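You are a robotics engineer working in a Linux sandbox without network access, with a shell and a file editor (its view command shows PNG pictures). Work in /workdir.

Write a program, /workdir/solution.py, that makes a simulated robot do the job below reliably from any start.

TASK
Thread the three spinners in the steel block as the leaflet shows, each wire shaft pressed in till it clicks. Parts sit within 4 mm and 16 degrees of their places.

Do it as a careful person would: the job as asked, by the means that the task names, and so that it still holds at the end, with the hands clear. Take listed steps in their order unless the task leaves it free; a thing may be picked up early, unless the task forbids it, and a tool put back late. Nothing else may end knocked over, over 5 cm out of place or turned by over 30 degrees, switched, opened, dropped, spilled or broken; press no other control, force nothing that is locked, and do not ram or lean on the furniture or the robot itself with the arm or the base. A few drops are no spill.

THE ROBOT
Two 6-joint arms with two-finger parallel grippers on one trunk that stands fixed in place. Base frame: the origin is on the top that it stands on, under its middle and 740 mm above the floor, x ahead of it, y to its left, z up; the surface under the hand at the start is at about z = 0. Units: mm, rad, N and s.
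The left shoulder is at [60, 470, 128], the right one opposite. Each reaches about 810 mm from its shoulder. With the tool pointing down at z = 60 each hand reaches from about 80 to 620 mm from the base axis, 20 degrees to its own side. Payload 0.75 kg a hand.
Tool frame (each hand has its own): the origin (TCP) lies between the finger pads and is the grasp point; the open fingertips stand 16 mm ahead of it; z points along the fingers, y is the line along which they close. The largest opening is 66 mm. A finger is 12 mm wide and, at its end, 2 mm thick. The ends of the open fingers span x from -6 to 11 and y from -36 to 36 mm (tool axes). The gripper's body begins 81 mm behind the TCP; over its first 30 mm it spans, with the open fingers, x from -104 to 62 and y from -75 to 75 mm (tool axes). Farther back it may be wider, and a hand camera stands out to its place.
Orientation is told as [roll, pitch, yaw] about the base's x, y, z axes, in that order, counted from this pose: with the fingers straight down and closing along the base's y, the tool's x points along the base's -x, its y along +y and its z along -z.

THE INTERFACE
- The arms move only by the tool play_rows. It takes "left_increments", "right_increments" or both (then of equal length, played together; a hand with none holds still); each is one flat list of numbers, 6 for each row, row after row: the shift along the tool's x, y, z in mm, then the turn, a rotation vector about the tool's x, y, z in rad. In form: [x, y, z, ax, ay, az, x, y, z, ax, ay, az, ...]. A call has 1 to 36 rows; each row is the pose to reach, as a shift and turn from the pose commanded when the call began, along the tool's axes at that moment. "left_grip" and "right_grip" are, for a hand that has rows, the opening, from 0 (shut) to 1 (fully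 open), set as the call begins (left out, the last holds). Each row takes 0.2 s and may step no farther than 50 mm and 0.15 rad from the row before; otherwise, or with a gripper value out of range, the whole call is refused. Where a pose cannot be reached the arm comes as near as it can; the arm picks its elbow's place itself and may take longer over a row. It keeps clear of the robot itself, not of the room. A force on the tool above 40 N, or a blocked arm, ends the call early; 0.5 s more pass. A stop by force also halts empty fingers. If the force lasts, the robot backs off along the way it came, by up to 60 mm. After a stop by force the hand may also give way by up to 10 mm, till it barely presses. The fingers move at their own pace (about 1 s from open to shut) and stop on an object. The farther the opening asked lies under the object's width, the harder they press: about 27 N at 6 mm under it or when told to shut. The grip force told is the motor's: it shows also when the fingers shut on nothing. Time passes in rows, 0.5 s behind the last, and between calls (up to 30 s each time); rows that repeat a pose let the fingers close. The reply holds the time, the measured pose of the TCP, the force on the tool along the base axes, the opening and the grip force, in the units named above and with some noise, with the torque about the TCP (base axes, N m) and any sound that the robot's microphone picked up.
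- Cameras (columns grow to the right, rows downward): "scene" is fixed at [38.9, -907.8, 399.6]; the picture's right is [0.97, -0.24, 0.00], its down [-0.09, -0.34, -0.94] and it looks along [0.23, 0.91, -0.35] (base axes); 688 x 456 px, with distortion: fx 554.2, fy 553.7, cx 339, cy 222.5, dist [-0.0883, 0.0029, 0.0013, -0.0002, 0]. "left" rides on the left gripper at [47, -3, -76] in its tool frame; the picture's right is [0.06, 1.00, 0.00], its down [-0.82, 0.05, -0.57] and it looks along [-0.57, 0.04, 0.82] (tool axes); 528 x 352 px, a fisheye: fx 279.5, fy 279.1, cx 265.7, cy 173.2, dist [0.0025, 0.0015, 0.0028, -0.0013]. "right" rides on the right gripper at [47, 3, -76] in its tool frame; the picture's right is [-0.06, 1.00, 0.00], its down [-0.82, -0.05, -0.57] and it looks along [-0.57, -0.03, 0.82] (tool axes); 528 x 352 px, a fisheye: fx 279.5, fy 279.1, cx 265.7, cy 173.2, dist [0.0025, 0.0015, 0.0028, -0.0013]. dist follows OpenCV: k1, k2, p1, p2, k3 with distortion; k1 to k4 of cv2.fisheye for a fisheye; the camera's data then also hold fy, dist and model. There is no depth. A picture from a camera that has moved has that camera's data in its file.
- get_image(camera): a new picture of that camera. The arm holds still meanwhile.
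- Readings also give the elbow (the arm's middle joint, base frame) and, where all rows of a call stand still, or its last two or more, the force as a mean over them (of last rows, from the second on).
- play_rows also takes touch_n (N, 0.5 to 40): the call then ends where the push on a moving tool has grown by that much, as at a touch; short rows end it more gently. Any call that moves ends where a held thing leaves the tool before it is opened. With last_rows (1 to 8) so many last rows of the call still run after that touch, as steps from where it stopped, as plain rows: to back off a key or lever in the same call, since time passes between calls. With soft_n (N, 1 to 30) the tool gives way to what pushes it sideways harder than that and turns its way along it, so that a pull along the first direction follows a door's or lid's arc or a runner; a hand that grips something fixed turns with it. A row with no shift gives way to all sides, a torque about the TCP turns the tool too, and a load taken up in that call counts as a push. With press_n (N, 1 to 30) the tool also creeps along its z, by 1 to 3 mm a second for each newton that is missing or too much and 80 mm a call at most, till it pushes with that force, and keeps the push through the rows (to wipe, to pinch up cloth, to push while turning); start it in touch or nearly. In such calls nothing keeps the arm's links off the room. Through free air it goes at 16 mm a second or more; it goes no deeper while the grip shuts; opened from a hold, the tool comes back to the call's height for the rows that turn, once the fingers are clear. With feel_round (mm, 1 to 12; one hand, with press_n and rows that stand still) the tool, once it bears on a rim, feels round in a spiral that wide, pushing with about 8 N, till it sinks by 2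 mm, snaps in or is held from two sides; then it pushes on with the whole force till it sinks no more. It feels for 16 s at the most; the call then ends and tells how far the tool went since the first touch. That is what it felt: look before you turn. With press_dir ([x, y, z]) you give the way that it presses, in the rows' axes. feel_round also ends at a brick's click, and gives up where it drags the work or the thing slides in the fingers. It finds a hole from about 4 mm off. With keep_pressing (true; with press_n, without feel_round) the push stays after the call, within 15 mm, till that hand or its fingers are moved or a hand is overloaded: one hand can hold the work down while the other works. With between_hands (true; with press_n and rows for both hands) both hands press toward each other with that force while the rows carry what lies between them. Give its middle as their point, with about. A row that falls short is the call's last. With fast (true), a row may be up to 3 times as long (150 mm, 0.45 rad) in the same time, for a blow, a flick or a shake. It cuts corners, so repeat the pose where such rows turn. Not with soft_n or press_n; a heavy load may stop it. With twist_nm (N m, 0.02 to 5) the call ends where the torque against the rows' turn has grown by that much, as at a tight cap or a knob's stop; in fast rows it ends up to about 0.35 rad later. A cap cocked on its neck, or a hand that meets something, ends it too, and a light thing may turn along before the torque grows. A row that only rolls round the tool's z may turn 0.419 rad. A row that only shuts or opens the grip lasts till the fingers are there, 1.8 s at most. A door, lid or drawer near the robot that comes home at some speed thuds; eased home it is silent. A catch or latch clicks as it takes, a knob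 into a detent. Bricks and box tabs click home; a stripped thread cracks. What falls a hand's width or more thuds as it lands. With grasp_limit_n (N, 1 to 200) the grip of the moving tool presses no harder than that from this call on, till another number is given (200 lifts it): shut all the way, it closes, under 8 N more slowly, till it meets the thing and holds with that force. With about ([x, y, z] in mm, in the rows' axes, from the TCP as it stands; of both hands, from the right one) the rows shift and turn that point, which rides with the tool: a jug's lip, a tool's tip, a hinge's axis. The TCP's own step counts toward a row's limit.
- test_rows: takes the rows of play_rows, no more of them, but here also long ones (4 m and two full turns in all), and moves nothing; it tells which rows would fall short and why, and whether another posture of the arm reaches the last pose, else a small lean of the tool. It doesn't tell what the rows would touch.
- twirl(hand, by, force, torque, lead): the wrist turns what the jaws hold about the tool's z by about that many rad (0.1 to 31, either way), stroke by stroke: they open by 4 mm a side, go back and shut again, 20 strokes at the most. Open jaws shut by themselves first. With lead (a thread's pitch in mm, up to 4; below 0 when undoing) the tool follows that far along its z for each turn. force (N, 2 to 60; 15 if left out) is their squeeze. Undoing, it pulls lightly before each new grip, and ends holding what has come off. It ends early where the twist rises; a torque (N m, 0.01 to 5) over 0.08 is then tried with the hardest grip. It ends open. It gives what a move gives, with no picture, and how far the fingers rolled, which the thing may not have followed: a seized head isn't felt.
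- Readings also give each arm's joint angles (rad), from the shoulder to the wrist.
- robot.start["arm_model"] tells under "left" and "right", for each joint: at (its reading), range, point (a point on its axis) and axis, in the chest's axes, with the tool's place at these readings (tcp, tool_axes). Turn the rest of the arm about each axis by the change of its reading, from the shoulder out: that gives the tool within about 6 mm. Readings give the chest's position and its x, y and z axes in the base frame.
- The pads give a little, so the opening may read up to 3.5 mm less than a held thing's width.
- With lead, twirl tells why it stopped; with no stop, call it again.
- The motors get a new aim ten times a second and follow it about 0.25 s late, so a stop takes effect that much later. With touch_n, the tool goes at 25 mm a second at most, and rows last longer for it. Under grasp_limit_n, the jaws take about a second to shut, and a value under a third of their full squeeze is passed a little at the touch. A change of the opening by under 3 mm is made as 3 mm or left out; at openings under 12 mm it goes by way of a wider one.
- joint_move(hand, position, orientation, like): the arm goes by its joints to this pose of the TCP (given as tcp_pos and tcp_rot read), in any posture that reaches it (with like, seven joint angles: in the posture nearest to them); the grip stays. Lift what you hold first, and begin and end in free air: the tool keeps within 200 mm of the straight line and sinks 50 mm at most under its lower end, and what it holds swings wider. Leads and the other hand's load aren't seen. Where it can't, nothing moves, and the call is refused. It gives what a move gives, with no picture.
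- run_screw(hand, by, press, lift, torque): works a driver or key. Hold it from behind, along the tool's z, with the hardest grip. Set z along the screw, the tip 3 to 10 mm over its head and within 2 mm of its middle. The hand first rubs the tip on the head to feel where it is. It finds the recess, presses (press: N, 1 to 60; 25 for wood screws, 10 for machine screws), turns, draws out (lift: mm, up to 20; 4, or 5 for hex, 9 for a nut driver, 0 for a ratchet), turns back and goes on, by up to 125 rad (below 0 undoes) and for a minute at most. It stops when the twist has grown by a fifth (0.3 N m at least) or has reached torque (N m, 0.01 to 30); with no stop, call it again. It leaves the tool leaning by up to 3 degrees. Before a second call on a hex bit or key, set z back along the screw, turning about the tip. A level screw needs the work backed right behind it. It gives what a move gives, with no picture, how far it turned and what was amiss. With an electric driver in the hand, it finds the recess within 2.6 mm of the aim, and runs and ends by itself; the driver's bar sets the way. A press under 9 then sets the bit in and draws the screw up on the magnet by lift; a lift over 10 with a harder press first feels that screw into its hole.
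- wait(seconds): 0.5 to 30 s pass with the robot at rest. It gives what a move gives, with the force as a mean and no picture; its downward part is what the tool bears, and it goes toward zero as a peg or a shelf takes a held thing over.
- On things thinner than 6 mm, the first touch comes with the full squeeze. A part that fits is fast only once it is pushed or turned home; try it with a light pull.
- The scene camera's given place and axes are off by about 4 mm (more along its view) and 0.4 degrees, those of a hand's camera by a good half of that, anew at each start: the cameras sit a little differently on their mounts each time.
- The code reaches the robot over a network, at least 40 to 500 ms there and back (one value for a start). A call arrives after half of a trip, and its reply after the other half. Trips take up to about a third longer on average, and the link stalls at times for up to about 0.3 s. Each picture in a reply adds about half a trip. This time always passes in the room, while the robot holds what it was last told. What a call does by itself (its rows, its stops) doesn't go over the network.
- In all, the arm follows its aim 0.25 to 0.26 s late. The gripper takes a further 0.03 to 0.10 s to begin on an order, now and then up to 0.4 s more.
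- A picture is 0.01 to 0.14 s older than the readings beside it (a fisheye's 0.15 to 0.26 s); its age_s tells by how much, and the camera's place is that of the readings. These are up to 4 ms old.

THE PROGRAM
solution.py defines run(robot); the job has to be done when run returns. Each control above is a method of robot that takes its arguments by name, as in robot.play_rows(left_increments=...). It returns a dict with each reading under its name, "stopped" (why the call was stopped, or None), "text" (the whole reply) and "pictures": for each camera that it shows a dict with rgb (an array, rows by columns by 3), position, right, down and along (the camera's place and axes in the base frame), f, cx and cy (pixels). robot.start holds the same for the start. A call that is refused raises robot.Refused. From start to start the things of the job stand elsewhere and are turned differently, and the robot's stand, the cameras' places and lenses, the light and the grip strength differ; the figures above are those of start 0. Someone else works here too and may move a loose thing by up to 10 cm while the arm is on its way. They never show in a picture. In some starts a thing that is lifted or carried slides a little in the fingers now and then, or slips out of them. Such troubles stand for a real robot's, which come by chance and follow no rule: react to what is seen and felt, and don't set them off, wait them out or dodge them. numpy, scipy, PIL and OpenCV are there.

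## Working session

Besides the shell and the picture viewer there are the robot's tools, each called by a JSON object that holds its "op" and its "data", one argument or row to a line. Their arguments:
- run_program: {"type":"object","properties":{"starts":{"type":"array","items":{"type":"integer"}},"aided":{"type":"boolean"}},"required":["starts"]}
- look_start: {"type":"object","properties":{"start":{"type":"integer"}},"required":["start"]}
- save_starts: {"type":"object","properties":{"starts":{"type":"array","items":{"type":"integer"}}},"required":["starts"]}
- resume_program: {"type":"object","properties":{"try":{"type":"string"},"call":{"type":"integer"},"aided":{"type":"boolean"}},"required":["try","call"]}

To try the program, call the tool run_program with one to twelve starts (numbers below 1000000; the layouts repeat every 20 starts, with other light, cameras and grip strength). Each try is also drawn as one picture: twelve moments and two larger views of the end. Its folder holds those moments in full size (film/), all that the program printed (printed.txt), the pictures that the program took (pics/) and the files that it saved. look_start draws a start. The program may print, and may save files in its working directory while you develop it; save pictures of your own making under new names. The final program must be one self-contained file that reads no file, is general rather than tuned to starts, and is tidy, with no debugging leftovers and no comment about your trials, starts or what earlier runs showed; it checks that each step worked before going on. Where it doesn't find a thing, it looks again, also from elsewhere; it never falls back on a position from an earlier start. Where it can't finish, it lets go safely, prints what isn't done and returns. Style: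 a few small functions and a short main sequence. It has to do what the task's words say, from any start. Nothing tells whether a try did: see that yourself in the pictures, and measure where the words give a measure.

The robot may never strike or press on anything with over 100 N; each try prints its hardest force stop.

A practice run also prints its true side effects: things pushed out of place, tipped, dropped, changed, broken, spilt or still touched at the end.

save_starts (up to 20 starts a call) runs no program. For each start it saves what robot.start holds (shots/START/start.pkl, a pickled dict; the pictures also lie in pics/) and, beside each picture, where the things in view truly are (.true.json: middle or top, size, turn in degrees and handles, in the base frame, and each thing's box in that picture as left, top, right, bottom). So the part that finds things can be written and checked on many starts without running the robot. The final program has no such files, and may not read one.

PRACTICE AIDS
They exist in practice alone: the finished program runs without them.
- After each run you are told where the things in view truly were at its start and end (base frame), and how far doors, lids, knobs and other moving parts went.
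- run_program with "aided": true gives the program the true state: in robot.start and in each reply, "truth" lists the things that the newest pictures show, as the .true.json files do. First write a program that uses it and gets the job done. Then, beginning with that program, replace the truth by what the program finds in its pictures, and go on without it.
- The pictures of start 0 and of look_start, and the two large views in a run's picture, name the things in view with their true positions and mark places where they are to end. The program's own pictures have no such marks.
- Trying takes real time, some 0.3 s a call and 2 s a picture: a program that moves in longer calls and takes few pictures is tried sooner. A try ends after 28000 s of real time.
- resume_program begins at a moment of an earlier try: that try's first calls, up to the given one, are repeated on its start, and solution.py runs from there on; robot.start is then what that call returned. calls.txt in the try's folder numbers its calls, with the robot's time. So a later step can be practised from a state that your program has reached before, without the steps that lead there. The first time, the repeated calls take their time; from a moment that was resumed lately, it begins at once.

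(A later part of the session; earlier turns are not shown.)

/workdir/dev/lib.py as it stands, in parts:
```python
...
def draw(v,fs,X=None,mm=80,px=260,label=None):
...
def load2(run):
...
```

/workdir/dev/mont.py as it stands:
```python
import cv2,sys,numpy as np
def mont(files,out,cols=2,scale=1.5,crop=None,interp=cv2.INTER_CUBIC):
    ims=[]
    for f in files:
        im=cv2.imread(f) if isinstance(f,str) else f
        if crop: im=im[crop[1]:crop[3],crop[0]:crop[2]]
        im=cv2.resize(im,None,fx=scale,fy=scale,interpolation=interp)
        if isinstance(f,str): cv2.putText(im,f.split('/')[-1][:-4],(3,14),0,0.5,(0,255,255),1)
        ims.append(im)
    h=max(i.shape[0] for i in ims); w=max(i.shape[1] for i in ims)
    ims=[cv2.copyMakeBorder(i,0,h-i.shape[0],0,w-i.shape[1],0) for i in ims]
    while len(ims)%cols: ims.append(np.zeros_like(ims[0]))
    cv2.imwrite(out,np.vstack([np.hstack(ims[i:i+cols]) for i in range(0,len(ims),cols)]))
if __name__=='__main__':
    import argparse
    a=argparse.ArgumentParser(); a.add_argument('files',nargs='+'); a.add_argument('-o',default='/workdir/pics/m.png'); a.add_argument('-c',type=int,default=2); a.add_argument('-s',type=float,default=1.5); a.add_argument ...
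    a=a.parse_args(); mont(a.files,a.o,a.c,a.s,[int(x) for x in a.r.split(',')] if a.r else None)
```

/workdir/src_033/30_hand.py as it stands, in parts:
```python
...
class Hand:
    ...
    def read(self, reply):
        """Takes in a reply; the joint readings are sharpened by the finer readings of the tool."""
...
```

{"op": "run_program", "data": {
  "starts": [132,134,135,136,138,139,122,130,124,125],
  "aided": true
}}

```text
start 132: the program ran to its end; ended at 2422 s after 1164 calls; force stops 0; side effects: none; picture: runs/034_start132/film.png
truly, at the start (base frame, mm): steel threading block middle [281.0, 22.0, 11.0], turned 123.0 degrees; spinner skirt middle [222.0, 285.0, 36.0], turned -79.0 degrees; brass bullet weight middle [178.0, 394.0, 25.0], turned 123.0 degrees; spinner bead middle [220.0, -295.0, 26.0], turned -91.0 degrees; spinner bead middle [221.0, -203.0, 26.0], turned -91.0 degrees; spinner blade middle [410.0, -198.0, 6.0], turned -171.0 degrees; spinner bead middle [273.0, -227.0, 26.0], turned -91.0 degrees; spinner skirt middle [282.0, 263.0, 36.0], turned 156.0 degrees; brass bullet weight middle [334.0, 205.0, 25.0], turned 151.0 degrees; spinner bead middle [272.0, -273.0, 26.0], turned -91.0 degrees; spinner blade middle [339.0, -369.0, 5.0], turned 4.0 degrees; spinner bead middle [222.0, -157.0, 26.0], turned -91.0 degrees; spinner skirt middle [225.0, 375.0, 36.0], turned -24.0 degrees; brass bullet weight middle [386.0, 356.0, 7.0], turned -91.0 degrees; spinner bead middle [274.0, -181.0, 26.0], turned -91.0 degrees; spinner blade middle [261.0, -329.0, 9.0], turned -55.0 degrees
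truly, at the end (base frame, mm): steel threading block middle [281.0, 22.0, 11.0], turned 123.0 degrees; spinner skirt middle [332.0, -58.0, 53.0], turned 141.0 degrees; brass bullet weight middle [231.0, 103.0, 90.0], turned -146.0 degrees; spinner bead middle [220.0, -296.0, 26.0], turned -91.0 degrees; spinner bead middle [333.0, -57.0, 121.0], turned 170.0 degrees; spinner blade middle [410.0, -198.0, 6.0], turned -170.0 degrees; spinner bead middle [273.0, -228.0, 26.0], turned -91.0 degrees; spinner skirt middle [281.0, 22.0, 53.0], turned 145.0 degrees; brass bullet weight middle [281.0, 23.0, 90.0], turned -83.0 degrees; spinner bead middle [281.0, 22.0, 109.0], turned -2.0 degrees; spinner blade middle [279.0, 33.0, 104.0], turned 11.0 degrees; spinner bead middle [222.0, -158.0, 26.0], turned -91.0 degrees; spinner skirt middle [230.0, 102.0, 53.0], turned 72.0 degrees; brass bullet weight middle [333.0, -58.0, 90.0], turned -169.0 degrees; spinner bead middle [230.0, 103.0, 109.0], turned -27.0 degrees; spinner blade middle [228.0, 113.0, 104.0], turned 10.0 degrees
Trouble: no way to grasp the silver blade
Trouble: no way to grasp the silver blade
Trouble: no way to grasp the silver blade
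Trouble: no way to grasp the silver blade
Trouble: no way to grasp the silver blade
Not finished: given up after 5 attempts.
Missing at the purple label: silver blade, red bead
Missing at the green label: red bead
Missing at the orange label: white bead

start 134: the program ran to its end; ended at 2194 s after 1000 calls; force stops 0; side effects: none; picture: runs/034_start134/film.png
truly, at the start (base frame, mm): steel threading block middle [304.0, -25.0, 11.0], turned 165.0 degrees; spinner skirt middle [418.0, 287.0, 36.0], turned 25.0 degrees; brass bullet weight middle [331.0, 377.0, 7.0], turned 18.0 degrees; spinner bead middle [202.0, -287.0, 26.0], turned -116.0 degrees; spinner bead middle [243.0, -204.0, 26.0], turned -116.0 degrees; spinner blade middle [466.0, -210.0, 5.0], turned 116.0 degrees; spinner bead middle [280.0, -248.0, 26.0], turned -116.0 degrees; spinner skirt middle [322.0, 240.0, 36.0], turned 104.0 degrees; brass bullet weight middle [334.0, 162.0, 25.0], turned 63.0 degrees; spinner bead middle [259.0, -289.0, 26.0], turned -116.0 degrees; spinner blade middle [358.0, -329.0, 17.0], turned -174.0 degrees; spinner bead middle [264.0, -163.0, 26.0], turned -116.0 degrees; spinner skirt middle [421.0, 418.0, 12.0], turned -40.0 degrees; brass bullet weight middle [436.0, 186.0, 25.0], turned -107.0 degrees; spinner bead middle [300.0, -207.0, 26.0], turned -116.0 degrees; spinner blade middle [358.0, -171.0, 9.0], turned 108.0 degrees
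truly, at the end (base frame, mm): steel threading block middle [304.0, -25.0, 11.0], turned 165.0 degrees; spinner skirt middle [396.0, -50.0, 53.0], turned 42.0 degrees; brass bullet weight middle [212.0, -1.0, 90.0], turned 126.0 degrees; spinner bead middle [212.0, -1.0, 133.0], turned 174.0 degrees; spinner bead middle [396.0, -49.0, 121.0], turned 120.0 degrees; spinner blade middle [386.0, -44.0, 116.0], turned 57.0 degrees; spinner bead middle [395.0, -49.0, 145.0], turned -87.0 degrees; spinner skirt middle [304.0, -25.0, 53.0], turned -55.0 degrees; brass bullet weight middle [396.0, -49.0, 90.0], turned -52.0 degrees; spinner bead middle [304.0, -26.0, 109.0], turned 38.0 degrees; spinner blade middle [204.0, 6.0, 104.0], turned 52.0 degrees; spinner bead middle [304.0, -25.0, 133.0], turned 79.0 degrees; spinner skirt middle [212.0, -1.0, 53.0], turned -114.0 degrees; brass bullet weight middle [304.0, -25.0, 90.0], turned -52.0 degrees; spinner bead middle [211.0, -1.0, 109.0], turned 100.0 degrees; spinner blade middle [295.0, -19.0, 104.0], turned 56.0 degrees
The three spinners are threaded.

start 135: the program ran to its end; ended at 1249 s after 608 calls; force stops 0; side effects: none; picture: runs/034_start135/film.png
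truly, at the start (base frame, mm): steel threading block middle [346.0, 19.0, 11.0], turned 146.0 degrees; spinner skirt middle [358.0, 257.0, 41.0], turned -88.0 degrees; brass bullet weight middle [333.0, 312.0, 25.0], turned 48.0 degrees; spinner bead middle [252.0, -357.0, 26.0], turned -91.0 degrees; spinner bead middle [253.0, -265.0, 26.0], turned -91.0 degrees; spinner blade middle [450.0, -173.0, 5.0], turned 65.0 degrees; spinner bead middle [305.0, -289.0, 26.0], turned -91.0 degrees; spinner skirt middle [381.0, 203.0, 36.0], turned -59.0 degrees; brass bullet weight middle [351.0, 149.0, 13.0], turned 148.0 degrees; spinner bead middle [304.0, -335.0, 26.0], turned -91.0 degrees; spinner blade middle [415.0, -227.0, 17.0], turned 154.0 degrees; spinner bead middle [254.0, -219.0, 26.0], turned -91.0 degrees; spinner skirt middle [304.0, 186.0, 38.0], turned -38.0 degrees; brass bullet weight middle [429.0, 354.0, 25.0], turned 166.0 degrees; spinner bead middle [306.0, -243.0, 26.0], turned -91.0 degrees; spinner blade middle [235.0, -166.0, 9.0], turned 170.0 degrees
truly, at the end (base frame, mm): steel threading block middle [346.0, 19.0, 11.0], turned 146.0 degrees; spinner skirt middle [362.0, 252.0, 41.0], turned -74.0 degrees; brass bullet weight middle [337.0, 308.0, 25.0], turned 48.0 degrees; spinner bead middle [252.0, -357.0, 26.0], turned -91.0 degrees; spinner bead middle [253.0, -265.0, 26.0], turned -91.0 degrees; spinner blade middle [450.0, -173.0, 5.0], turned 65.0 degrees; spinner bead middle [305.0, -289.0, 26.0], turned -91.0 degrees; spinner skirt middle [414.0, 198.0, 36.0], turned -61.0 degrees; brass bullet weight middle [351.0, 145.0, 13.0], turned 144.0 degrees; spinner bead middle [304.0, -335.0, 26.0], turned -91.0 degrees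; spinner blade middle [415.0, -227.0, 17.0], turned 154.0 degrees; spinner bead middle [254.0, -219.0, 26.0], turned -91.0 degrees; spinner skirt middle [308.0, 181.0, 38.0], turned -38.0 degrees; brass bullet weight middle [432.0, 349.0, 25.0], turned 166.0 degrees; spinner bead middle [306.0, -243.0, 26.0], turned -91.0 degrees; spinner blade middle [235.0, -166.0, 9.0], turned 170.0 degrees
Trouble: the purple skirt sticks on its peg
Trouble: the purple skirt sticks on its peg
Trouble: the purple skirt sticks on its peg
Trouble: the purple skirt sticks on its peg
Trouble: the purple skirt sticks on its peg
Not finished: given up after 5 attempts.
Missing at the purple label: purple skirt, brass weight, white bead, purple bead, silver blade, red bead
Missing at the green label: green skirt, brass weight, yellow bead, gold blade, red bead
Missing at the orange label: orange skirt, brass weight, black bead, gold blade, white bead

start 136: the program ran to its end; ended at 1650 s after 771 calls; force stops 0; side effects: none; picture: runs/034_start136/film.png
truly, at the start (base frame, mm): steel threading block middle [289.0, -59.0, 11.0], turned 178.0 degrees; spinner skirt middle [346.0, 231.0, 36.0], turned 0.0 degrees; brass bullet weight middle [295.0, 173.0, 30.0], turned -172.0 degrees; spinner bead middle [261.0, -343.0, 26.0], turned -83.0 degrees; spinner bead middle [249.0, -252.0, 26.0], turned -83.0 degrees; spinner blade middle [431.0, -269.0, 11.0], turned -93.0 degrees; spinner bead middle [304.0, -268.0, 26.0], turned -83.0 degrees; spinner skirt middle [372.0, 172.0, 41.0], turned -89.0 degrees; brass bullet weight middle [295.0, 280.0, 25.0], turned 19.0 degrees; spinner bead middle [310.0, -314.0, 26.0], turned -83.0 degrees; spinner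 blade middle [273.0, -393.0, 9.0], turned 2.0 degrees; spinner bead middle [243.0, -207.0, 26.0], turned -83.0 degrees; spinner skirt middle [318.0, 400.0, 12.0], turned -35.0 degrees; brass bullet weight middle [384.0, 353.0, 7.0], turned -178.0 degrees; spinner bead middle [298.0, -223.0, 26.0], turned -83.0 degrees; spinner blade middle [337.0, -358.0, 11.0], turned -172.0 degrees
truly, at the end (base frame, mm): steel threading block middle [289.0, -59.0, 11.0], turned 178.0 degrees; spinner skirt middle [384.0, -61.0, 53.0], turned -138.0 degrees; brass bullet weight middle [288.0, 167.0, 30.0], turned -164.0 degrees; spinner bead middle [261.0, -343.0, 26.0], turned -83.0 degrees; spinner bead middle [249.0, -252.0, 26.0], turned -83.0 degrees; spinner blade middle [431.0, -269.0, 11.0], turned -93.0 degrees; spinner bead middle [304.0, -268.0, 26.0], turned -83.0 degrees; spinner skirt middle [289.0, -59.0, 53.0], turned 70.0 degrees; brass bullet weight middle [292.0, 274.0, 25.0], turned 17.0 degrees; spinner bead middle [310.0, -314.0, 26.0], turned -83.0 degrees; spinner blade middle [273.0, -393.0, 9.0], turned 2.0 degrees; spinner bead middle [243.0, -207.0, 26.0], turned -83.0 degrees; spinner skirt middle [194.0, -56.0, 53.0], turned -119.0 degrees; brass bullet weight middle [384.0, 353.0, 7.0], turned -178.0 degrees; spinner bead middle [298.0, -223.0, 26.0], turned -83.0 degrees; spinner blade middle [337.0, -358.0, 11.0], turned -172.0 degrees
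Trouble: the brass weight sticks on its peg
Trouble: the brass weight sticks on its peg
Trouble: the brass weight sticks on its peg
Trouble: the brass weight sticks on its peg
Trouble: the brass weight sticks on its peg
Not finished: given up after 5 attempts.
Missing at the purple label: brass weight, white bead, purple bead, silver blade, red bead
Missing at the green label: brass weight, yellow bead, gold blade, red bead
Missing at the orange label: brass weight, black bead, gold blade, white bead

start 138: the program ran to its end; ended at 2633 s after 1159 calls; force stops 0; side effects: none; picture: runs/034_start138/film.png
truly, at the start (base frame, mm): steel threading block middle [365.0, -14.0, 11.0], turned -115.0 degrees; spinner skirt middle [332.0, 307.0, 36.0], turned -66.0 degrees; brass bullet weight middle [219.0, 193.0, 25.0], turned -171.0 degrees; spinner bead middle [256.0, -342.0, 26.0], turned -96.0 degrees; spinner bead middle [266.0, -250.0, 26.0], turned -96.0 degrees; spinner blade middle [460.0, -438.0, 8.0], turned 120.0 degrees; spinner bead middle [315.0, -279.0, 26.0], turned -96.0 degrees; spinner skirt middle [248.0, 281.0, 36.0], turned -14.0 degrees; brass bullet weight middle [256.0, 165.0, 7.0], turned -11.0 degrees; spinner bead middle [311.0, -324.0, 26.0], turned -96.0 degrees; spinner blade middle [327.0, -375.0, 12.0], turned -166.0 degrees; spinner bead middle [271.0, -204.0, 26.0], turned -96.0 degrees; spinner skirt middle [341.0, 165.0, 36.0], turned -26.0 degrees; brass bullet weight middle [391.0, 157.0, 25.0], turned -158.0 degrees; spinner bead middle [320.0, -233.0, 26.0], turned -96.0 degrees; spinner blade middle [345.0, -184.0, 12.0], turned 24.0 degrees
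truly, at the end (base frame, mm): steel threading block middle [365.0, -14.0, 11.0], turned -115.0 degrees; spinner skirt middle [405.0, 72.0, 53.0], turned -83.0 degrees; brass bullet weight middle [324.0, -100.0, 90.0], turned 101.0 degrees; spinner bead middle [325.0, -100.0, 133.0], turned 144.0 degrees; spinner bead middle [406.0, 72.0, 121.0], turned 26.0 degrees; spinner blade middle [398.0, 64.0, 116.0], turned 137.0 degrees; spinner bead middle [365.0, -14.0, 133.0], turned -1.0 degrees; spinner skirt middle [365.0, -14.0, 53.0], turned -111.0 degrees; brass bullet weight middle [405.0, 72.0, 90.0], turned 70.0 degrees; spinner bead middle [365.0, -14.0, 109.0], turned 4.0 degrees; spinner blade middle [316.0, -107.0, 104.0], turned 131.0 degrees; spinner bead middle [405.0, 72.0, 145.0], turned -53.0 degrees; spinner skirt middle [325.0, -100.0, 53.0], turned 51.0 degrees; brass bullet weight middle [365.0, -14.0, 90.0], turned -99.0 degrees; spinner bead middle [324.0, -101.0, 109.0], turned 125.0 degrees; spinner blade middle [357.0, -22.0, 104.0], turned 135.0 degrees
Trouble: the silver blade has not come to its seat
The three spinners are threaded.

start 139: the program ran to its end; ended at 3271 s after 1478 calls; force stops 0; side effects: none; picture: runs/034_start139/film.png
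truly, at the start (base frame, mm): steel threading block middle [258.0, 12.0, 11.0], turned -43.0 degrees; spinner skirt middle [287.0, 217.0, 36.0], turned -13.0 degrees; brass bullet weight middle [305.0, 356.0, 13.0], turned 137.0 degrees; spinner bead middle [216.0, -338.0, 26.0], turned -91.0 degrees; spinner bead middle [218.0, -246.0, 26.0], turned -91.0 degrees; spinner blade middle [300.0, -345.0, 17.0], turned -47.0 degrees; spinner bead middle [269.0, -270.0, 26.0], turned -91.0 degrees; spinner skirt middle [252.0, 331.0, 36.0], turned 167.0 degrees; brass bullet weight middle [229.0, 285.0, 25.0], turned -153.0 degrees; spinner bead middle [269.0, -316.0, 26.0], turned -91.0 degrees; spinner blade middle [234.0, -406.0, 5.0], turned -18.0 degrees; spinner bead middle [219.0, -200.0, 26.0], turned -91.0 degrees; spinner skirt middle [352.0, 302.0, 36.0], turned -14.0 degrees; brass bullet weight middle [306.0, 268.0, 25.0], turned 99.0 degrees; spinner bead middle [270.0, -224.0, 26.0], turned -91.0 degrees; spinner blade middle [338.0, -151.0, 9.0], turned 179.0 degrees
truly, at the end (base frame, mm): steel threading block middle [258.0, 12.0, 11.0], turned -43.0 degrees; spinner skirt middle [188.0, 76.0, 53.0], turned -22.0 degrees; brass bullet weight middle [258.0, 12.0, 90.0], turned -119.0 degrees; spinner bead middle [188.0, 76.0, 109.0], turned -166.0 degrees; spinner bead middle [188.0, 77.0, 121.0], turned -58.0 degrees; spinner blade middle [194.0, 67.0, 116.0], turned -150.0 degrees; spinner bead middle [188.0, 76.0, 145.0], turned -73.0 degrees; spinner skirt middle [258.0, 12.0, 53.0], turned -84.0 degrees; brass bullet weight middle [328.0, -53.0, 90.0], turned 85.0 degrees; spinner bead middle [258.0, 12.0, 109.0], turned -96.0 degrees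; spinner blade middle [333.0, -62.0, 104.0], turned -153.0 degrees; spinner bead middle [258.0, 12.0, 133.0], turned 87.0 degrees; spinner skirt middle [328.0, -52.0, 53.0], turned -42.0 degrees; brass bullet weight middle [188.0, 77.0, 90.0], turned -108.0 degrees; spinner bead middle [327.0, -53.0, 109.0], turned 113.0 degrees; spinner blade middle [263.0, 2.0, 104.0], turned -154.0 degrees
Trouble: the brass weight has not come to its seat
Trouble: the brass weight sticks on its peg
Trouble: no way to grasp the silver blade
Trouble: no way to grasp the silver blade
Trouble: the fingers missed the silver blade
The three spinners are threaded.

start 122: the program ran to its end; ended at 2397 s after 1108 calls; force stops 0; side effects: none; picture: runs/034_start122/film.png
truly, at the start (base frame, mm): steel threading block middle [313.0, 48.0, 11.0], turned -23.0 degrees; spinner skirt middle [293.0, 269.0, 36.0], turned 6.0 degrees; brass bullet weight middle [252.0, 342.0, 25.0], turned -144.0 degrees; spinner bead middle [168.0, -346.0, 26.0], turned -80.0 degrees; spinner bead middle [151.0, -255.0, 26.0], turned -80.0 degrees; spinner blade middle [334.0, -238.0, 9.0], turned 99.0 degrees; spinner bead middle [206.0, -268.0, 26.0], turned -80.0 degrees; spinner skirt middle [359.0, 93.0, 12.0], turned 71.0 degrees; brass bullet weight middle [307.0, 401.0, 25.0], turned 108.0 degrees; spinner bead middle [215.0, -314.0, 26.0], turned -80.0 degrees; spinner blade middle [341.0, -295.0, 9.0], turned 152.0 degrees; spinner bead middle [143.0, -210.0, 26.0], turned -80.0 degrees; spinner skirt middle [226.0, 242.0, 36.0], turned 12.0 degrees; brass bullet weight middle [343.0, 398.0, 25.0], turned 19.0 degrees; spinner bead middle [198.0, -223.0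, 26.0], turned -80.0 degrees; spinner blade middle [302.0, -108.0, 5.0], turned 171.0 degrees
truly, at the end (base frame, mm): steel threading block middle [313.0, 48.0, 11.0], turned -23.0 degrees; spinner skirt middle [226.0, 85.0, 53.0], turned 6.0 degrees; brass bullet weight middle [226.0, 86.0, 90.0], turned 93.0 degrees; spinner bead middle [401.0, 11.0, 133.0], turned 129.0 degrees; spinner bead middle [226.0, 85.0, 121.0], turned -163.0 degrees; spinner blade middle [234.0, 77.0, 116.0], turned -134.0 degrees; spinner bead middle [226.0, 85.0, 145.0], turned 10.0 degrees; spinner skirt middle [313.0, 48.0, 53.0], turned 118.0 degrees; brass bullet weight middle [313.0, 48.0, 90.0], turned 141.0 degrees; spinner bead middle [313.0, 48.0, 109.0], turned 22.0 degrees; spinner blade middle [321.0, 40.0, 104.0], turned -132.0 degrees; spinner bead middle [314.0, 48.0, 133.0], turned -164.0 degrees; spinner skirt middle [400.0, 10.0, 53.0], turned -167.0 degrees; brass bullet weight middle [401.0, 11.0, 90.0], turned 39.0 degrees; spinner bead middle [401.0, 11.0, 109.0], turned -45.0 degrees; spinner blade middle [408.0, 2.0, 104.0], turned -136.0 degrees
The three spinners are threaded.

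start 130: the program ran to its end; ended at 2330 s after 1118 calls; force stops 0; side effects: none; picture: runs/034_start130/film.png
truly, at the start (base frame, mm): steel threading block middle [393.0, 45.0, 11.0], turned 74.0 degrees; spinner skirt middle [311.0, 467.0, 12.0], turned -165.0 degrees; brass bullet weight middle [344.0, 353.0, 25.0], turned -73.0 degrees; spinner bead middle [271.0, -297.0, 26.0], turned -87.0 degrees; spinner bead middle [266.0, -205.0, 26.0], turned -87.0 degrees; spinner blade middle [482.0, -229.0, 8.0], turned -11.0 degrees; spinner bead middle [319.0, -226.0, 26.0], turned -87.0 degrees; spinner skirt middle [297.0, 279.0, 36.0], turned -83.0 degrees; brass bullet weight middle [473.0, 213.0, 25.0], turned -85.0 degrees; spinner bead middle [321.0, -272.0, 26.0], turned -87.0 degrees; spinner blade middle [418.0, -324.0, 9.0], turned -68.0 degrees; spinner bead middle [264.0, -159.0, 26.0], turned -87.0 degrees; spinner skirt middle [389.0, 263.0, 36.0], turned -144.0 degrees; brass bullet weight middle [389.0, 356.0, 25.0], turned -40.0 degrees; spinner bead middle [317.0, -180.0, 26.0], turned -87.0 degrees; spinner blade middle [462.0, -186.0, 9.0], turned 119.0 degrees
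truly, at the end (base frame, mm): steel threading block middle [393.0, 45.0, 11.0], turned 74.0 degrees; spinner skirt middle [366.0, -46.0, 53.0], turned 13.0 degrees; brass bullet weight middle [420.0, 135.0, 90.0], turned -166.0 degrees; spinner bead middle [281.0, -286.0, 26.0], turned -84.0 degrees; spinner bead middle [366.0, -46.0, 121.0], turned 166.0 degrees; spinner blade middle [482.0, -229.0, 8.0], turned -11.0 degrees; spinner bead middle [325.0, -212.0, 26.0], turned -84.0 degrees; spinner skirt middle [393.0, 44.0, 53.0], turned -33.0 degrees; brass bullet weight middle [393.0, 45.0, 90.0], turned -44.0 degrees; spinner bead middle [393.0, 45.0, 109.0], turned 76.0 degrees; spinner blade middle [425.0, -302.0, 9.0], turned -70.0 degrees; spinner bead middle [267.0, -148.0, 26.0], turned -84.0 degrees; spinner skirt middle [420.0, 136.0, 53.0], turned -98.0 degrees; brass bullet weight middle [367.0, -47.0, 90.0], turned 109.0 degrees; spinner bead middle [420.0, 135.0, 109.0], turned -24.0 degrees; spinner blade middle [399.0, 54.0, 104.0], turned -33.0 degrees
Trouble: the gold blade has left the fingers
Trouble: the fingers missed the gold blade
Trouble: the fingers missed the gold blade
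Trouble: stopped in row 4 (right hand): the held thing left the tool; the commanded pose is now the measured one
Trouble: the fingers missed the gold blade
Not finished: given up after 5 attempts.
Missing at the purple label: silver blade, red bead
Missing at the green label: red bead
Missing at the orange label: gold blade, white bead

start 124: the program ran to its end; ended at 2026 s after 1006 calls; force stops 0; side effects: none; picture: runs/034_start124/film.png
truly, at the start (base frame, mm): steel threading block middle [319.0, -45.0, 11.0], turned 140.0 degrees; spinner skirt middle [391.0, 244.0, 36.0], turned 79.0 degrees; brass bullet weight middle [402.0, 331.0, 25.0], turned 113.0 degrees; spinner bead middle [198.0, -369.0, 26.0], turned -82.0 degrees; spinner bead middle [186.0, -278.0, 26.0], turned -82.0 degrees; spinner blade middle [365.0, -281.0, 11.0], turned -85.0 degrees; spinner bead middle [241.0, -294.0, 26.0], turned -82.0 degrees; spinner skirt middle [242.0, 168.0, 36.0], turned 56.0 degrees; brass bullet weight middle [471.0, 178.0, 7.0], turned 90.0 degrees; spinner bead middle [247.0, -339.0, 26.0], turned -82.0 degrees; spinner blade middle [375.0, -196.0, 9.0], turned 83.0 degrees; spinner bead middle [180.0, -232.0, 26.0], turned -82.0 degrees; spinner skirt middle [302.0, 433.0, 12.0], turned -161.0 degrees; brass bullet weight middle [261.0, 241.0, 25.0], turned 22.0 degrees; spinner bead middle [235.0, -248.0, 26.0], turned -82.0 degrees; spinner blade middle [276.0, -219.0, 17.0], turned 173.0 degrees
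truly, at the end (base frame, mm): steel threading block middle [319.0, -45.0, 11.0], turned 140.0 degrees; spinner skirt middle [391.0, -106.0, 53.0], turned 128.0 degrees; brass bullet weight middle [391.0, -106.0, 90.0], turned 72.0 degrees; spinner bead middle [198.0, -368.0, 26.0], turned -83.0 degrees; spinner bead middle [391.0, -107.0, 121.0], turned -72.0 degrees; spinner blade middle [365.0, -281.0, 11.0], turned -86.0 degrees; spinner bead middle [241.0, -293.0, 26.0], turned -83.0 degrees; spinner skirt middle [319.0, -45.0, 53.0], turned 74.0 degrees; brass bullet weight middle [247.0, 16.0, 90.0], turned 125.0 degrees; spinner bead middle [319.0, -44.0, 109.0], turned -103.0 degrees; spinner blade middle [375.0, -195.0, 9.0], turned 83.0 degrees; spinner bead middle [180.0, -231.0, 26.0], turned -83.0 degrees; spinner skirt middle [246.0, 16.0, 53.0], turned -110.0 degrees; brass bullet weight middle [319.0, -46.0, 90.0], turned 99.0 degrees; spinner bead middle [247.0, 16.0, 109.0], turned -128.0 degrees; spinner blade middle [277.0, -220.0, 17.0], turned 172.0 degrees
Trouble: the fingers missed the gold blade
Trouble: the fingers missed the gold blade
Trouble: the fingers missed the gold blade
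Trouble: the fingers missed the gold blade
Trouble: the fingers missed the gold blade
Not finished: given up after 5 attempts.
Missing at the purple label: silver blade, red bead
Missing at the green label: gold blade, red bead
Missing at the orange label: gold blade, white bead

start 125: the program ran to its end; ended at 5 s after 3 calls; force stops 0; side effects: none; picture: runs/034_start125/film.png
truly, at the start (base frame, mm): steel threading block middle [241.0, 111.0, 11.0], turned 164.0 degrees; spinner skirt middle [353.0, 376.0, 36.0], turned -98.0 degrees; brass bullet weight middle [421.0, 274.0, 13.0], turned 79.0 degrees; spinner bead middle [214.0, -334.0, 26.0], turned -64.0 degrees; spinner bead middle [173.0, -251.0, 26.0], turned -64.0 degrees; spinner blade middle [347.0, -162.0, 9.0], turned 129.0 degrees; spinner bead middle [230.0, -249.0, 26.0], turned -64.0 degrees; spinner skirt middle [205.0, 265.0, 36.0], turned 89.0 degrees; brass bullet weight middle [349.0, 309.0, 25.0], turned -165.0 degrees; spinner bead middle [250.0, -290.0, 26.0], turned -64.0 degrees; spinner blade middle [304.0, -317.0, 12.0], turned -131.0 degrees; spinner bead middle [153.0, -210.0, 26.0], turned -64.0 degrees; spinner skirt middle [265.0, 475.0, 12.0], turned -19.0 degrees; brass bullet weight middle [423.0, 387.0, 13.0], turned -109.0 degrees; spinner bead middle [210.0, -207.0, 26.0], turned -64.0 degrees; spinner blade middle [247.0, -172.0, 17.0], turned -118.0 degrees
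truly, at the end (base frame, mm): steel threading block middle [241.0, 111.0, 11.0], turned 164.0 degrees; spinner skirt middle [353.0, 376.0, 36.0], turned -98.0 degrees; brass bullet weight middle [421.0, 274.0, 13.0], turned 79.0 degrees; spinner bead middle [214.0, -334.0, 26.0], turned -64.0 degrees; spinner bead middle [173.0, -251.0, 26.0], turned -64.0 degrees; spinner blade middle [347.0, -162.0, 9.0], turned 129.0 degrees; spinner bead middle [230.0, -249.0, 26.0], turned -64.0 degrees; spinner skirt middle [205.0, 265.0, 36.0], turned 89.0 degrees; brass bullet weight middle [349.0, 309.0, 25.0], turned -165.0 degrees; spinner bead middle [250.0, -290.0, 26.0], turned -64.0 degrees; spinner blade middle [304.0, -317.0, 12.0], turned -131.0 degrees; spinner bead middle [153.0, -210.0, 26.0], turned -64.0 degrees; spinner skirt middle [265.0, 475.0, 12.0], turned -19.0 degrees; brass bullet weight middle [423.0, 387.0, 13.0], turned -109.0 degrees; spinner bead middle [210.0, -207.0, 26.0], turned -64.0 degrees; spinner blade middle [247.0, -172.0, 17.0], turned -118.0 degrees
Not finished: no free way.
Missing at the purple label: steel wire, purple skirt, brass weight, white bead, purple bead, silver blade, red bead
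Missing at the green label: steel wire, green skirt, brass weight, yellow bead, gold blade, red bead
Missing at the orange label: steel wire, orange skirt, brass weight, black bead, gold blade, white bead
```

```bash
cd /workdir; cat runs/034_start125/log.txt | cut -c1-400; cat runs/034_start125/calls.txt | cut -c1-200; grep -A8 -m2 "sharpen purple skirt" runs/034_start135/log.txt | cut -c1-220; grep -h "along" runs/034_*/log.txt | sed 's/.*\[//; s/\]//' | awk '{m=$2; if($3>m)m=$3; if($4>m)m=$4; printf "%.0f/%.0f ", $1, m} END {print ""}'
```

```text
    5   no way [ 56.5  50.1  11.8  -0.0 118.9  56.4] [ 19.3 -27.0 106.0   0.0 101.0  19.3] (array([19.7, 84.0]), array([47.6, 52.0])) [352.7 -27.7 216.2] [ 260.0 -400.0  280.0]
1 0.9 s joint_move
2 1.9 s joint_move
3 4.9 s play_rows
  440   sharpen purple skirt score 0.51 match 0.66 moved [ 1.5 -1.3 -0.6] turned 0.6 tilt 0.0 low 21.3 #19
  440   replanned left purple skirt at [354.7 259.5  19.0] tilt 0 cost 1.3 w15 op28 lean 60 slant 60 pad [2.5 8.0]
  451   shut 13.5 off [-0.1 -0.4  1.3] [ 0.1 -0.1 -0.1]
  451   in hand y 0.4 #20
  453    lift 5.0 [ 0.9 -0.7  0.0]
  455    lift 10.0 [ 0.0 -1.1 -0.4]
  457    lift 14.0 [-0.7 -0.4 -0.5]
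  459    lift 19.0 [-0.2 -0.7 -0.2]
  462   along [  0.0 -21.2  26.1  19.3]
--
  628   sharpen purple skirt score 0.52 match 0.70 moved [-0.4 -0.0  0.5] turned 1.3 tilt 1.2 low 21.1 #21
  628   replanned left purple skirt at [353.9 258.6  19.1] tilt 1 cost 0.7 w15 op28 lean 60 slant 61 pad [ 2.5 10.5]
  639   shut 13.7 off [ 0.3 -0.9 -0.3] [ 0.0 -0.1  0.1]
  639   in hand y 0.9 #22
  641    lift 4.0 [ 0.1  0.0 -0.8]
  643    lift 8.0 [ 0.3 -0.3  1.5]
  644    lift 13.0 [ 0.5 -0.5 -0.1]
  646    lift 17.0 [ 0.1 -0.5 -0.1]
  648    lift 21.0 [-0.5 -0.2  0.6]
53/28 31/23 50/33 78/17 83/12 67/13 86/12 82/22 82/8 79/9 43/32 35/17 58/8 90/33 91/45 78/8 86/23 49/36 71/22 76/23 74/10 74/17 70/25 79/7 49/31 45/26 65/28 92/37 74/16 82/16 74/5 57/17 62/33 80/51 82/40 79/14 86/24 79/18 82/27 87/32 83/8 62/21 76/18 48/12 0/26 0/13 0/16 0/20 0/20 55/32 32/18 74/15 86/12 13/41 1/42 1/41 -5/40 -4/40 58/25 61/25 66/21 80/11 67/21 83/29 75/8 91/35 75/20 83/-3 45/29 21/25 48/25 63/43 0/35 73/18 89/41 77/17 76/29 80/10 86/30 83/34 79/11 
```

```bash
cd /workdir/dev; export OPENBLAS_NUM_THREADS=1; grep -B12 -m1 "sticks" ../runs/034_start136/log.txt | cut -c1-200; grep -B12 -m1 "sticks" ../runs/034_start139/log.txt | cut -c1-200; cat show.py; cat > t63.py <<'E'
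from lib import *
rows=[]
for run,k in (('034_start135',19),('034_start136',None),('034_start139',None)):
    D=load2(run); L=open('../runs/%s/log.txt'%run).read().split('sticks')[0]
    import re; k=int(re.findall(r'sharpen.*#(\d+)',L)[-1]); s,vs=D['fitted'](k); n=vs[-1].number
    rows.append(np.hstack([draw(v,s,mm=90,px=300) for v in vs[-2:]]+[cv2.resize(D['view'](n+j).rgb[...,::-1],(450,300)) for j in (1,2)]))
cv2.imwrite('../pics/a.png',np.vstack(rows))
E
python3 t63.py
```

```text
  790   on station score 0.40 match 0.61 off [ 0.9  0.3 -0.3] tilt 0.9 heading -156.0 #38
  796 ===== purple brass weight cpu 52 calls 373
  796  plan left brass weight at [306.1 168.7  16.2] tilt 1 cost 1.3 w14 op27 lean 50 slant 51 pad [ 2.5 10.5]
  808   sharpen brass weight score 0.67 match 0.72 moved [0.1 0.5 0.9] turned 1.5 tilt 0.0 low 17.1 #39
  808   replanned left brass weight at [305.9 169.3  17.1] tilt 0 cost 1.7 w14 op27 lean 50 slant 50 pad [2.5 8.0]
  830   shut 12.4 off [-0.2 -1.8  0.2] [ 0.3 -0.0 -0.2]
  830   in hand y 1.8 #40
  832    lift 4.0 [-0.9  1.1 -3.6]
  834    lift 8.0 [-1.8  1.2 -4.2]
  837    lift 13.0 [-1.1  1.9 -4.3]
  839    lift 17.0 [-0.2  1.7 -1.9]
  842   along [13.3 14.4 40.7 35.5]
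  849 !!!!! the brass weight sticks on its peg ['attempt', 'fetch', 'pick_up', 'lift_clear']
 1074    depth 9.5 [-0.1 -0.4  0.6]
 1079    apart [ 3.5 -0.4] [-1.3 -0.3  0.5]
 1085   seated [ 1.1  0.1 -0.2] 12.4
 1098   on station score 0.42 match 0.47 off [ 0.0 -1.5  4.1] tilt 9.2 heading 63.3 #53
 1104 ===== green brass weight cpu 75 calls 500
 1104  plan left brass weight at [301.6 357.9   2.4] tilt 4 cost 1.4 w14 op27 lean 20 slant 17 pad [-0.0 10.5]
 1114   sharpen brass weight score 0.38 match 0.44 moved [ 1.1  0.5 -1.9] turned 3.6 tilt 0.1 low 0.5 #54
 1114   replanned left brass weight at [302.5 357.7   0.5] tilt 0 cost 2.3 w14 op27 lean 20 slant 20 pad [-0.0 12.5]
 1127   shut 12.4 off [-0.3 -0.6  1.0] [ 0.0  0.2 -0.2]
 1127   in hand y 0.6 #55
 1129    lift 2.0 [ 1.1 -0.4  2.6]
 1132   along [ 0.0 24.9 23.6 34.6]
 1140 !!!!! the brass weight sticks on its peg ['attempt', 'fetch', 'pick_up', 'lift_clear']
"""show.py run fit-numbers... -> pics/show.png"""
from lib import *
ims=[]
for a in sys.argv[1:]:
    if '_' in a: D=load2(a); continue
    s,vs=D['fitted'](int(a)); mm=max(1.5*np.ptp(s.shape.points,axis=0).max(),45); mm=min(mm,110)
    X=s.middle if s.shape is not WIRE else s.at((0,0,30))
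    ims+=[draw(v,s,X,mm,250,'#%s v%d %s'%(a,v.number,s.shape.kind)) for v in vs[-4:]]
mont(ims,'/workdir/pics/show.png',min(len(ims),6),1)
```

View /workdir/pics/a.png

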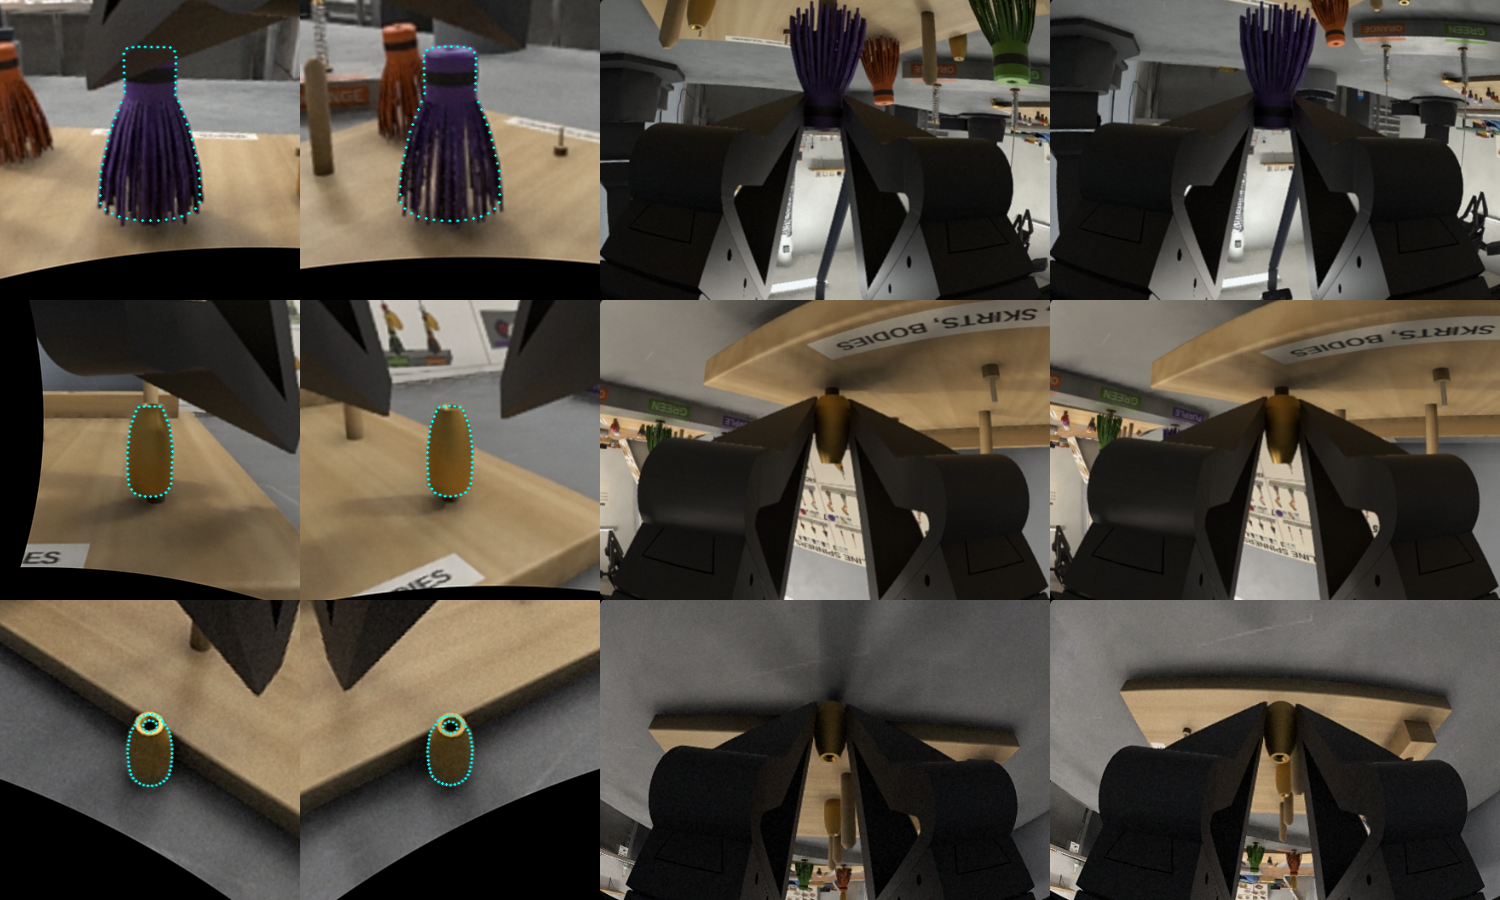

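```bash
cd /workdir/dev; grep "replanned\|shut\|lift\|along" ../runs/034_start136/log.txt | awk '$1>845' | cut -c1-130; python3 summ.py 034_start132 034_start130 034_start124 | grep -A7 "blade\|##" | grep -v "wire\|skirt\|weight" | cut -c1-330
```

```text
  849 !!!!! the brass weight sticks on its peg ['attempt', 'fetch', 'pick_up', 'lift_clear']
 1011   replanned left brass weight at [302.4 168.0  17.3] tilt 0 cost 2.0 w14 op27 lean 50 slant 50 pad [2.5 8.0]
 1030   shut 12.4 off [ 0.8 -0.2  0.5] [ 0.1  0.2 -0.0]
 1032    lift 5.0 [-0.8  0.3 -3.3]
 1034    lift 9.0 [-1.0  0.3 -3.9]
 1036    lift 14.0 [-0.8  1.6 -5.0]
 1039    lift 18.0 [ 0.1  1.3 -3.9]
 1041   along [ 0.6 -1.4 14.4 41.8]
 1049 !!!!! the brass weight sticks on its peg ['attempt', 'fetch', 'pick_up', 'lift_clear']
 1204   replanned left brass weight at [301.7 167.7  17.3] tilt 0 cost 1.7 w14 op27 lean 50 slant 50 pad [ 2.5 10.5]
 1226   shut 12.4 off [ 0.2 -0.4 -0.9] [ 0.2 -0.1  0.1]
 1229    lift 4.0 [-0.2  1.5 -4.3]
 1231    lift 9.0 [ 0.2  2.1 -6.8]
 1234    lift 13.0 [-1.3  0.9 -6.2]
 1236    lift 18.0 [-2.1  1.0 -6.1]
 1239   along [ 1.4 16.2  7.3 40.8]
 1247 !!!!! the brass weight sticks on its peg ['attempt', 'fetch', 'pick_up', 'lift_clear']
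 1407   replanned left brass weight at [300.4 164.2  17.9] tilt 0 cost 2.1 w14 op27 lean 50 slant 50 pad [2.5 8.0]
 1420   shut 12.6 off [-0.8  0.2  0.3] [-0.2  0.1 -0.2]
 1422    lift 4.0 [-0.7  0.6 -4.4]
 1424    lift 9.0 [-0.9  1.2 -6.9]
 1427    lift 13.0 [-1.2  1.6 -7.4]
 1430    lift 18.0 [-1.1  3.1 -7.6]
 1432   along [-4.7 -2.5 14.6 40.2]
 1440 !!!!! the brass weight sticks on its peg ['attempt', 'fetch', 'pick_up', 'lift_clear']
 1599   replanned left brass weight at [300.3 164.6  17.2] tilt 0 cost 1.8 w14 op27 lean 50 slant 50 pad [ 2.5 10.5]
 1614   shut 12.4 off [-0.8  0.7  0.0] [ 0.0 -0.1 -0.0]
 1616    lift 5.0 [-0.2  0.4 -3.8]
 1619    lift 9.0 [-0.3  1.6 -5.5]
 1622    lift 14.0 [-1.2  0.8 -4.9]
 1624    lift 19.0 [-1.3  1.0 -5.6]
 1627   along [-3.5 11.7 39.5 37.9]
 1634 !!!!! the brass weight sticks on its peg ['attempt', 'fetch', 'pick_up', 'lift_clear']
## 034_start132
--
 1483 green gold blade       S.53#87(r40) h.42 h.55 T.30 x in O.53[0.6 125]#92
 1577 align green {}         turn-126 S.24#93 S.27#94(l-10) O.62[-0.5 -0]#96
 1638 orange gold blade      shift S.40#97(r-60) h.27 S.60#100(r40) h.45 h.40 T.30 x in O.59[3.0 141]#105
 1778 align orange {}        turn-142 S.46#106(l-0) O.58[0.1 -1]#108
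 1828 purple silver blade    !!no way to grasp the
       !!no way to grasp the
       !!no way to grasp the
       shift S.34#109 S.34#110 !!no way to grasp the
       shift S.32#111 S.30#112 !!no way to grasp the
      
## 034_start130
--
 1364 green gold blade       shift S.52#87(r-70) h.33 S.62#90(r40) h.52 h.56 T.30 x in O.54[-1.1 -137]#95
 1509 align green {}         turn137 S.22#96 S.35#97(l10) O.35[-0.3 4]#99
 1574 orange gold blade      shift S.50#100(r-100) !!the gold blade has left
       shift S.54#102(r-50) !!the fingers missed the gold
       shift S.55#103(r-50) !!the fingers missed the gold
       shift S.58#104(r-90) S.54#105(r-90) <stopped in row 4 (right hand):> !!stopped in row 4 (right
       shift S.38#107(r70) S.45#108(r70) !!the fingers missed the gold
      
## 034_start124
--
 1316 green gold blade       shift S.48#83(r-70) !!the fingers missed the gold
       shift S.48#84(r-70) !!the fingers missed the gold
       shift S.46#85(r-70) !!the fingers missed the gold
       shift S.47#86(r-70) !!the fingers missed the gold
       shift S.44#87(r-70) !!the fingers missed the gold
      
```

```bash
cd /workdir/dev; export OPENBLAS_NUM_THREADS=1; awk '$1>=1316 && $1<1530' ../runs/034_start124/log.txt | cut -c1-200; awk '$1>=1574' ../runs/034_start130/log.txt | grep -v "plan \| shift" | cut -c1-200 | head -32; python3 show.py 034_start124 83 84 034_start130 100 102 104 107
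```

```text
 1316 ===== green gold blade cpu 85 calls 660
 1316  plan right gold blade at [ 276.3 -205.5   14.6] tilt 48 cost 7.4 w8 op21 lean -20 slant 28 pad [ 2.5 14.5]
 1316  shift right gold blade at [ 276.3 -205.5   14.6] tilt 48 cost 2.1 w8 op21 lean -20 slant 28 pad [ 2.5 14.5]
 1329   sharpen gold blade score 0.48 match 0.56 moved [ 0.6  1.0 -0.1] turned 179.1 tilt 94.4 low 12.1 #83
 1329   replanned right gold blade at [ 275.7 -211.5   35.7] tilt 94 cost 0.5 w8 op21 lean -70 slant 24 pad [2.5 8.0]
 1350   shut 0.0 off [-0.1 -1.0 -1.8] [ 0.1  0.1 -0.4]
 1353 !!!!! the fingers missed the gold blade ['attempt', 'fetch', 'pick_up', 'close_on']
 1482  plan right gold blade at [ 276.3 -204.7   14.4] tilt 48 cost 7.2 w8 op21 lean -20 slant 28 pad [ 2.5 14.5]
 1482  shift right gold blade at [ 276.3 -204.7   14.4] tilt 48 cost 2.0 w8 op21 lean -20 slant 28 pad [ 2.5 14.5]
 1503   sharpen gold blade score 0.48 match 0.56 moved [0.4 0.2 0.3] turned 179.7 tilt 94.4 low 12.3 #84
 1503   replanned right gold blade at [ 275.8 -211.6   35.8] tilt 94 cost 0.5 w8 op21 lean -70 slant 24 pad [2.5 8.0]
 1514   shut 0.0 off [ 0.2 -0.8 -1.3] [-0.1  0.3  0.0]
 1518 !!!!! the fingers missed the gold blade ['attempt', 'fetch', 'pick_up', 'close_on']
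 1574 ===== orange gold blade cpu 109 calls 752
 1583   sharpen gold blade score 0.50 match 0.64 moved [ 0.5 -0.0  0.7] turned 1.8 tilt 63.7 low 1.0 #100
 1583   replanned right gold blade at [ 409.1 -329.9    4.5] tilt 64 cost 10.3 w32 op45 lean -100 slant 36 pad [-3.0 14.5]
 1596   shut 24.1 off [ 1.4 -0.6 -3.0] [-0.1 -0.5  0.1]
 1596   in hand y 0.6 #101
 1598 !!!!! the gold blade has left the fingers ['attempt', 'fetch', 'pick_up', 'sight_held']
 1745   sharpen gold blade score 0.54 match 0.65 moved [-0.6 -0.2 -0.0] turned 1.7 tilt 64.9 low 0.5 #102
 1745   replanned right gold blade at [ 407.4 -327.5    4.1] tilt 65 cost 14.1 w8 op16 lean -50 slant 23 pad [-5.5 14.5]
 1767   shut 0.0 off [-0.7  6.6 -1.1] [-0.6 -0.2 -0.5]
 1770 !!!!! the fingers missed the gold blade ['attempt', 'fetch', 'pick_up', 'close_on']
 1914   sharpen gold blade score 0.55 match 0.66 moved [-0.2 -0.4 -0.6] turned 1.3 tilt 65.0 low 0.1 #103
 1914   replanned right gold blade at [ 414.4 -323.1    3.7] tilt 65 cost 11.9 w8 op16 lean -50 slant 18 pad [-5.5 14.5]
 1933   shut 0.0 off [-1.0  4.5 -0.6] [-0.5 -0.3  0.4]
 1937 !!!!! the fingers missed the gold blade ['attempt', 'fetch', 'pick_up', 'close_on']
 2087   sharpen gold blade score 0.58 match 0.68 moved [-0.9 -0.6 -1.0] turned 1.5 tilt 64.5 low 0.5 #104
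 2087   replanned right gold blade at [ 417.3 -318.3    4.0] tilt 64 cost 13.1 w32 op45 lean -90 slant 26 pad [-3.0 14.5]
 2100   sharpen gold blade score 0.54 match 0.62 moved [0.6 0.0 0.3] turned 1.2 tilt 64.0 low 0.9 #105
 2100   replanned right gold blade at [ 417.9 -318.5    4.4] tilt 64 cost 11.0 w32 op45 lean -90 slant 26 pad [-3.0 14.5]
 2112   shut 31.0 off [0.3 0.2 0.2] [ 0.0 -0.0  0.1]
 2112   in hand y -0.2 #106
 2114    >> stopped in row 4 (right hand): the held thing left the tool; the commanded pose is now the measured one
 2114 !!!!! stopped in row 4 (right hand): the held thing left the tool; the commanded pose is now the measured one ['attempt', 'fetch', 'pick_up', 'lift_clear', 'line', 'follow', 'send']
 2119   lay down [ 145.0 -110.7    4.8] tilt 48
 2280   sharpen gold blade score 0.38 match 0.48 moved [-1.1 -0.7  1.2] turned 1.5 tilt 63.0 low 1.5 #107
 2280   replanned right gold blade at [ 417.5 -318.2    5.0] tilt 63 cost 12.5 w8 op21 lean 70 slant 28 pad [10.0 14.5]
 2296   sharpen gold blade score 0.45 match 0.54 moved [ 0.1 -0.1 -0.0] turned 0.9 tilt 63.5 low 1.3 #108
 2296   replanned right gold blade at [ 417.6 -318.2    4.8] tilt 63 cost 11.9 w8 op21 lean 70 slant 28 pad [10.0 14.5]
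 2309   shut 0.0 off [-0.1 -2.5 -2.5] [ 0.3  0.4 -0.3]
 2312 !!!!! the fingers missed the gold blade ['attempt', 'fetch', 'pick_up', 'close_on']
```

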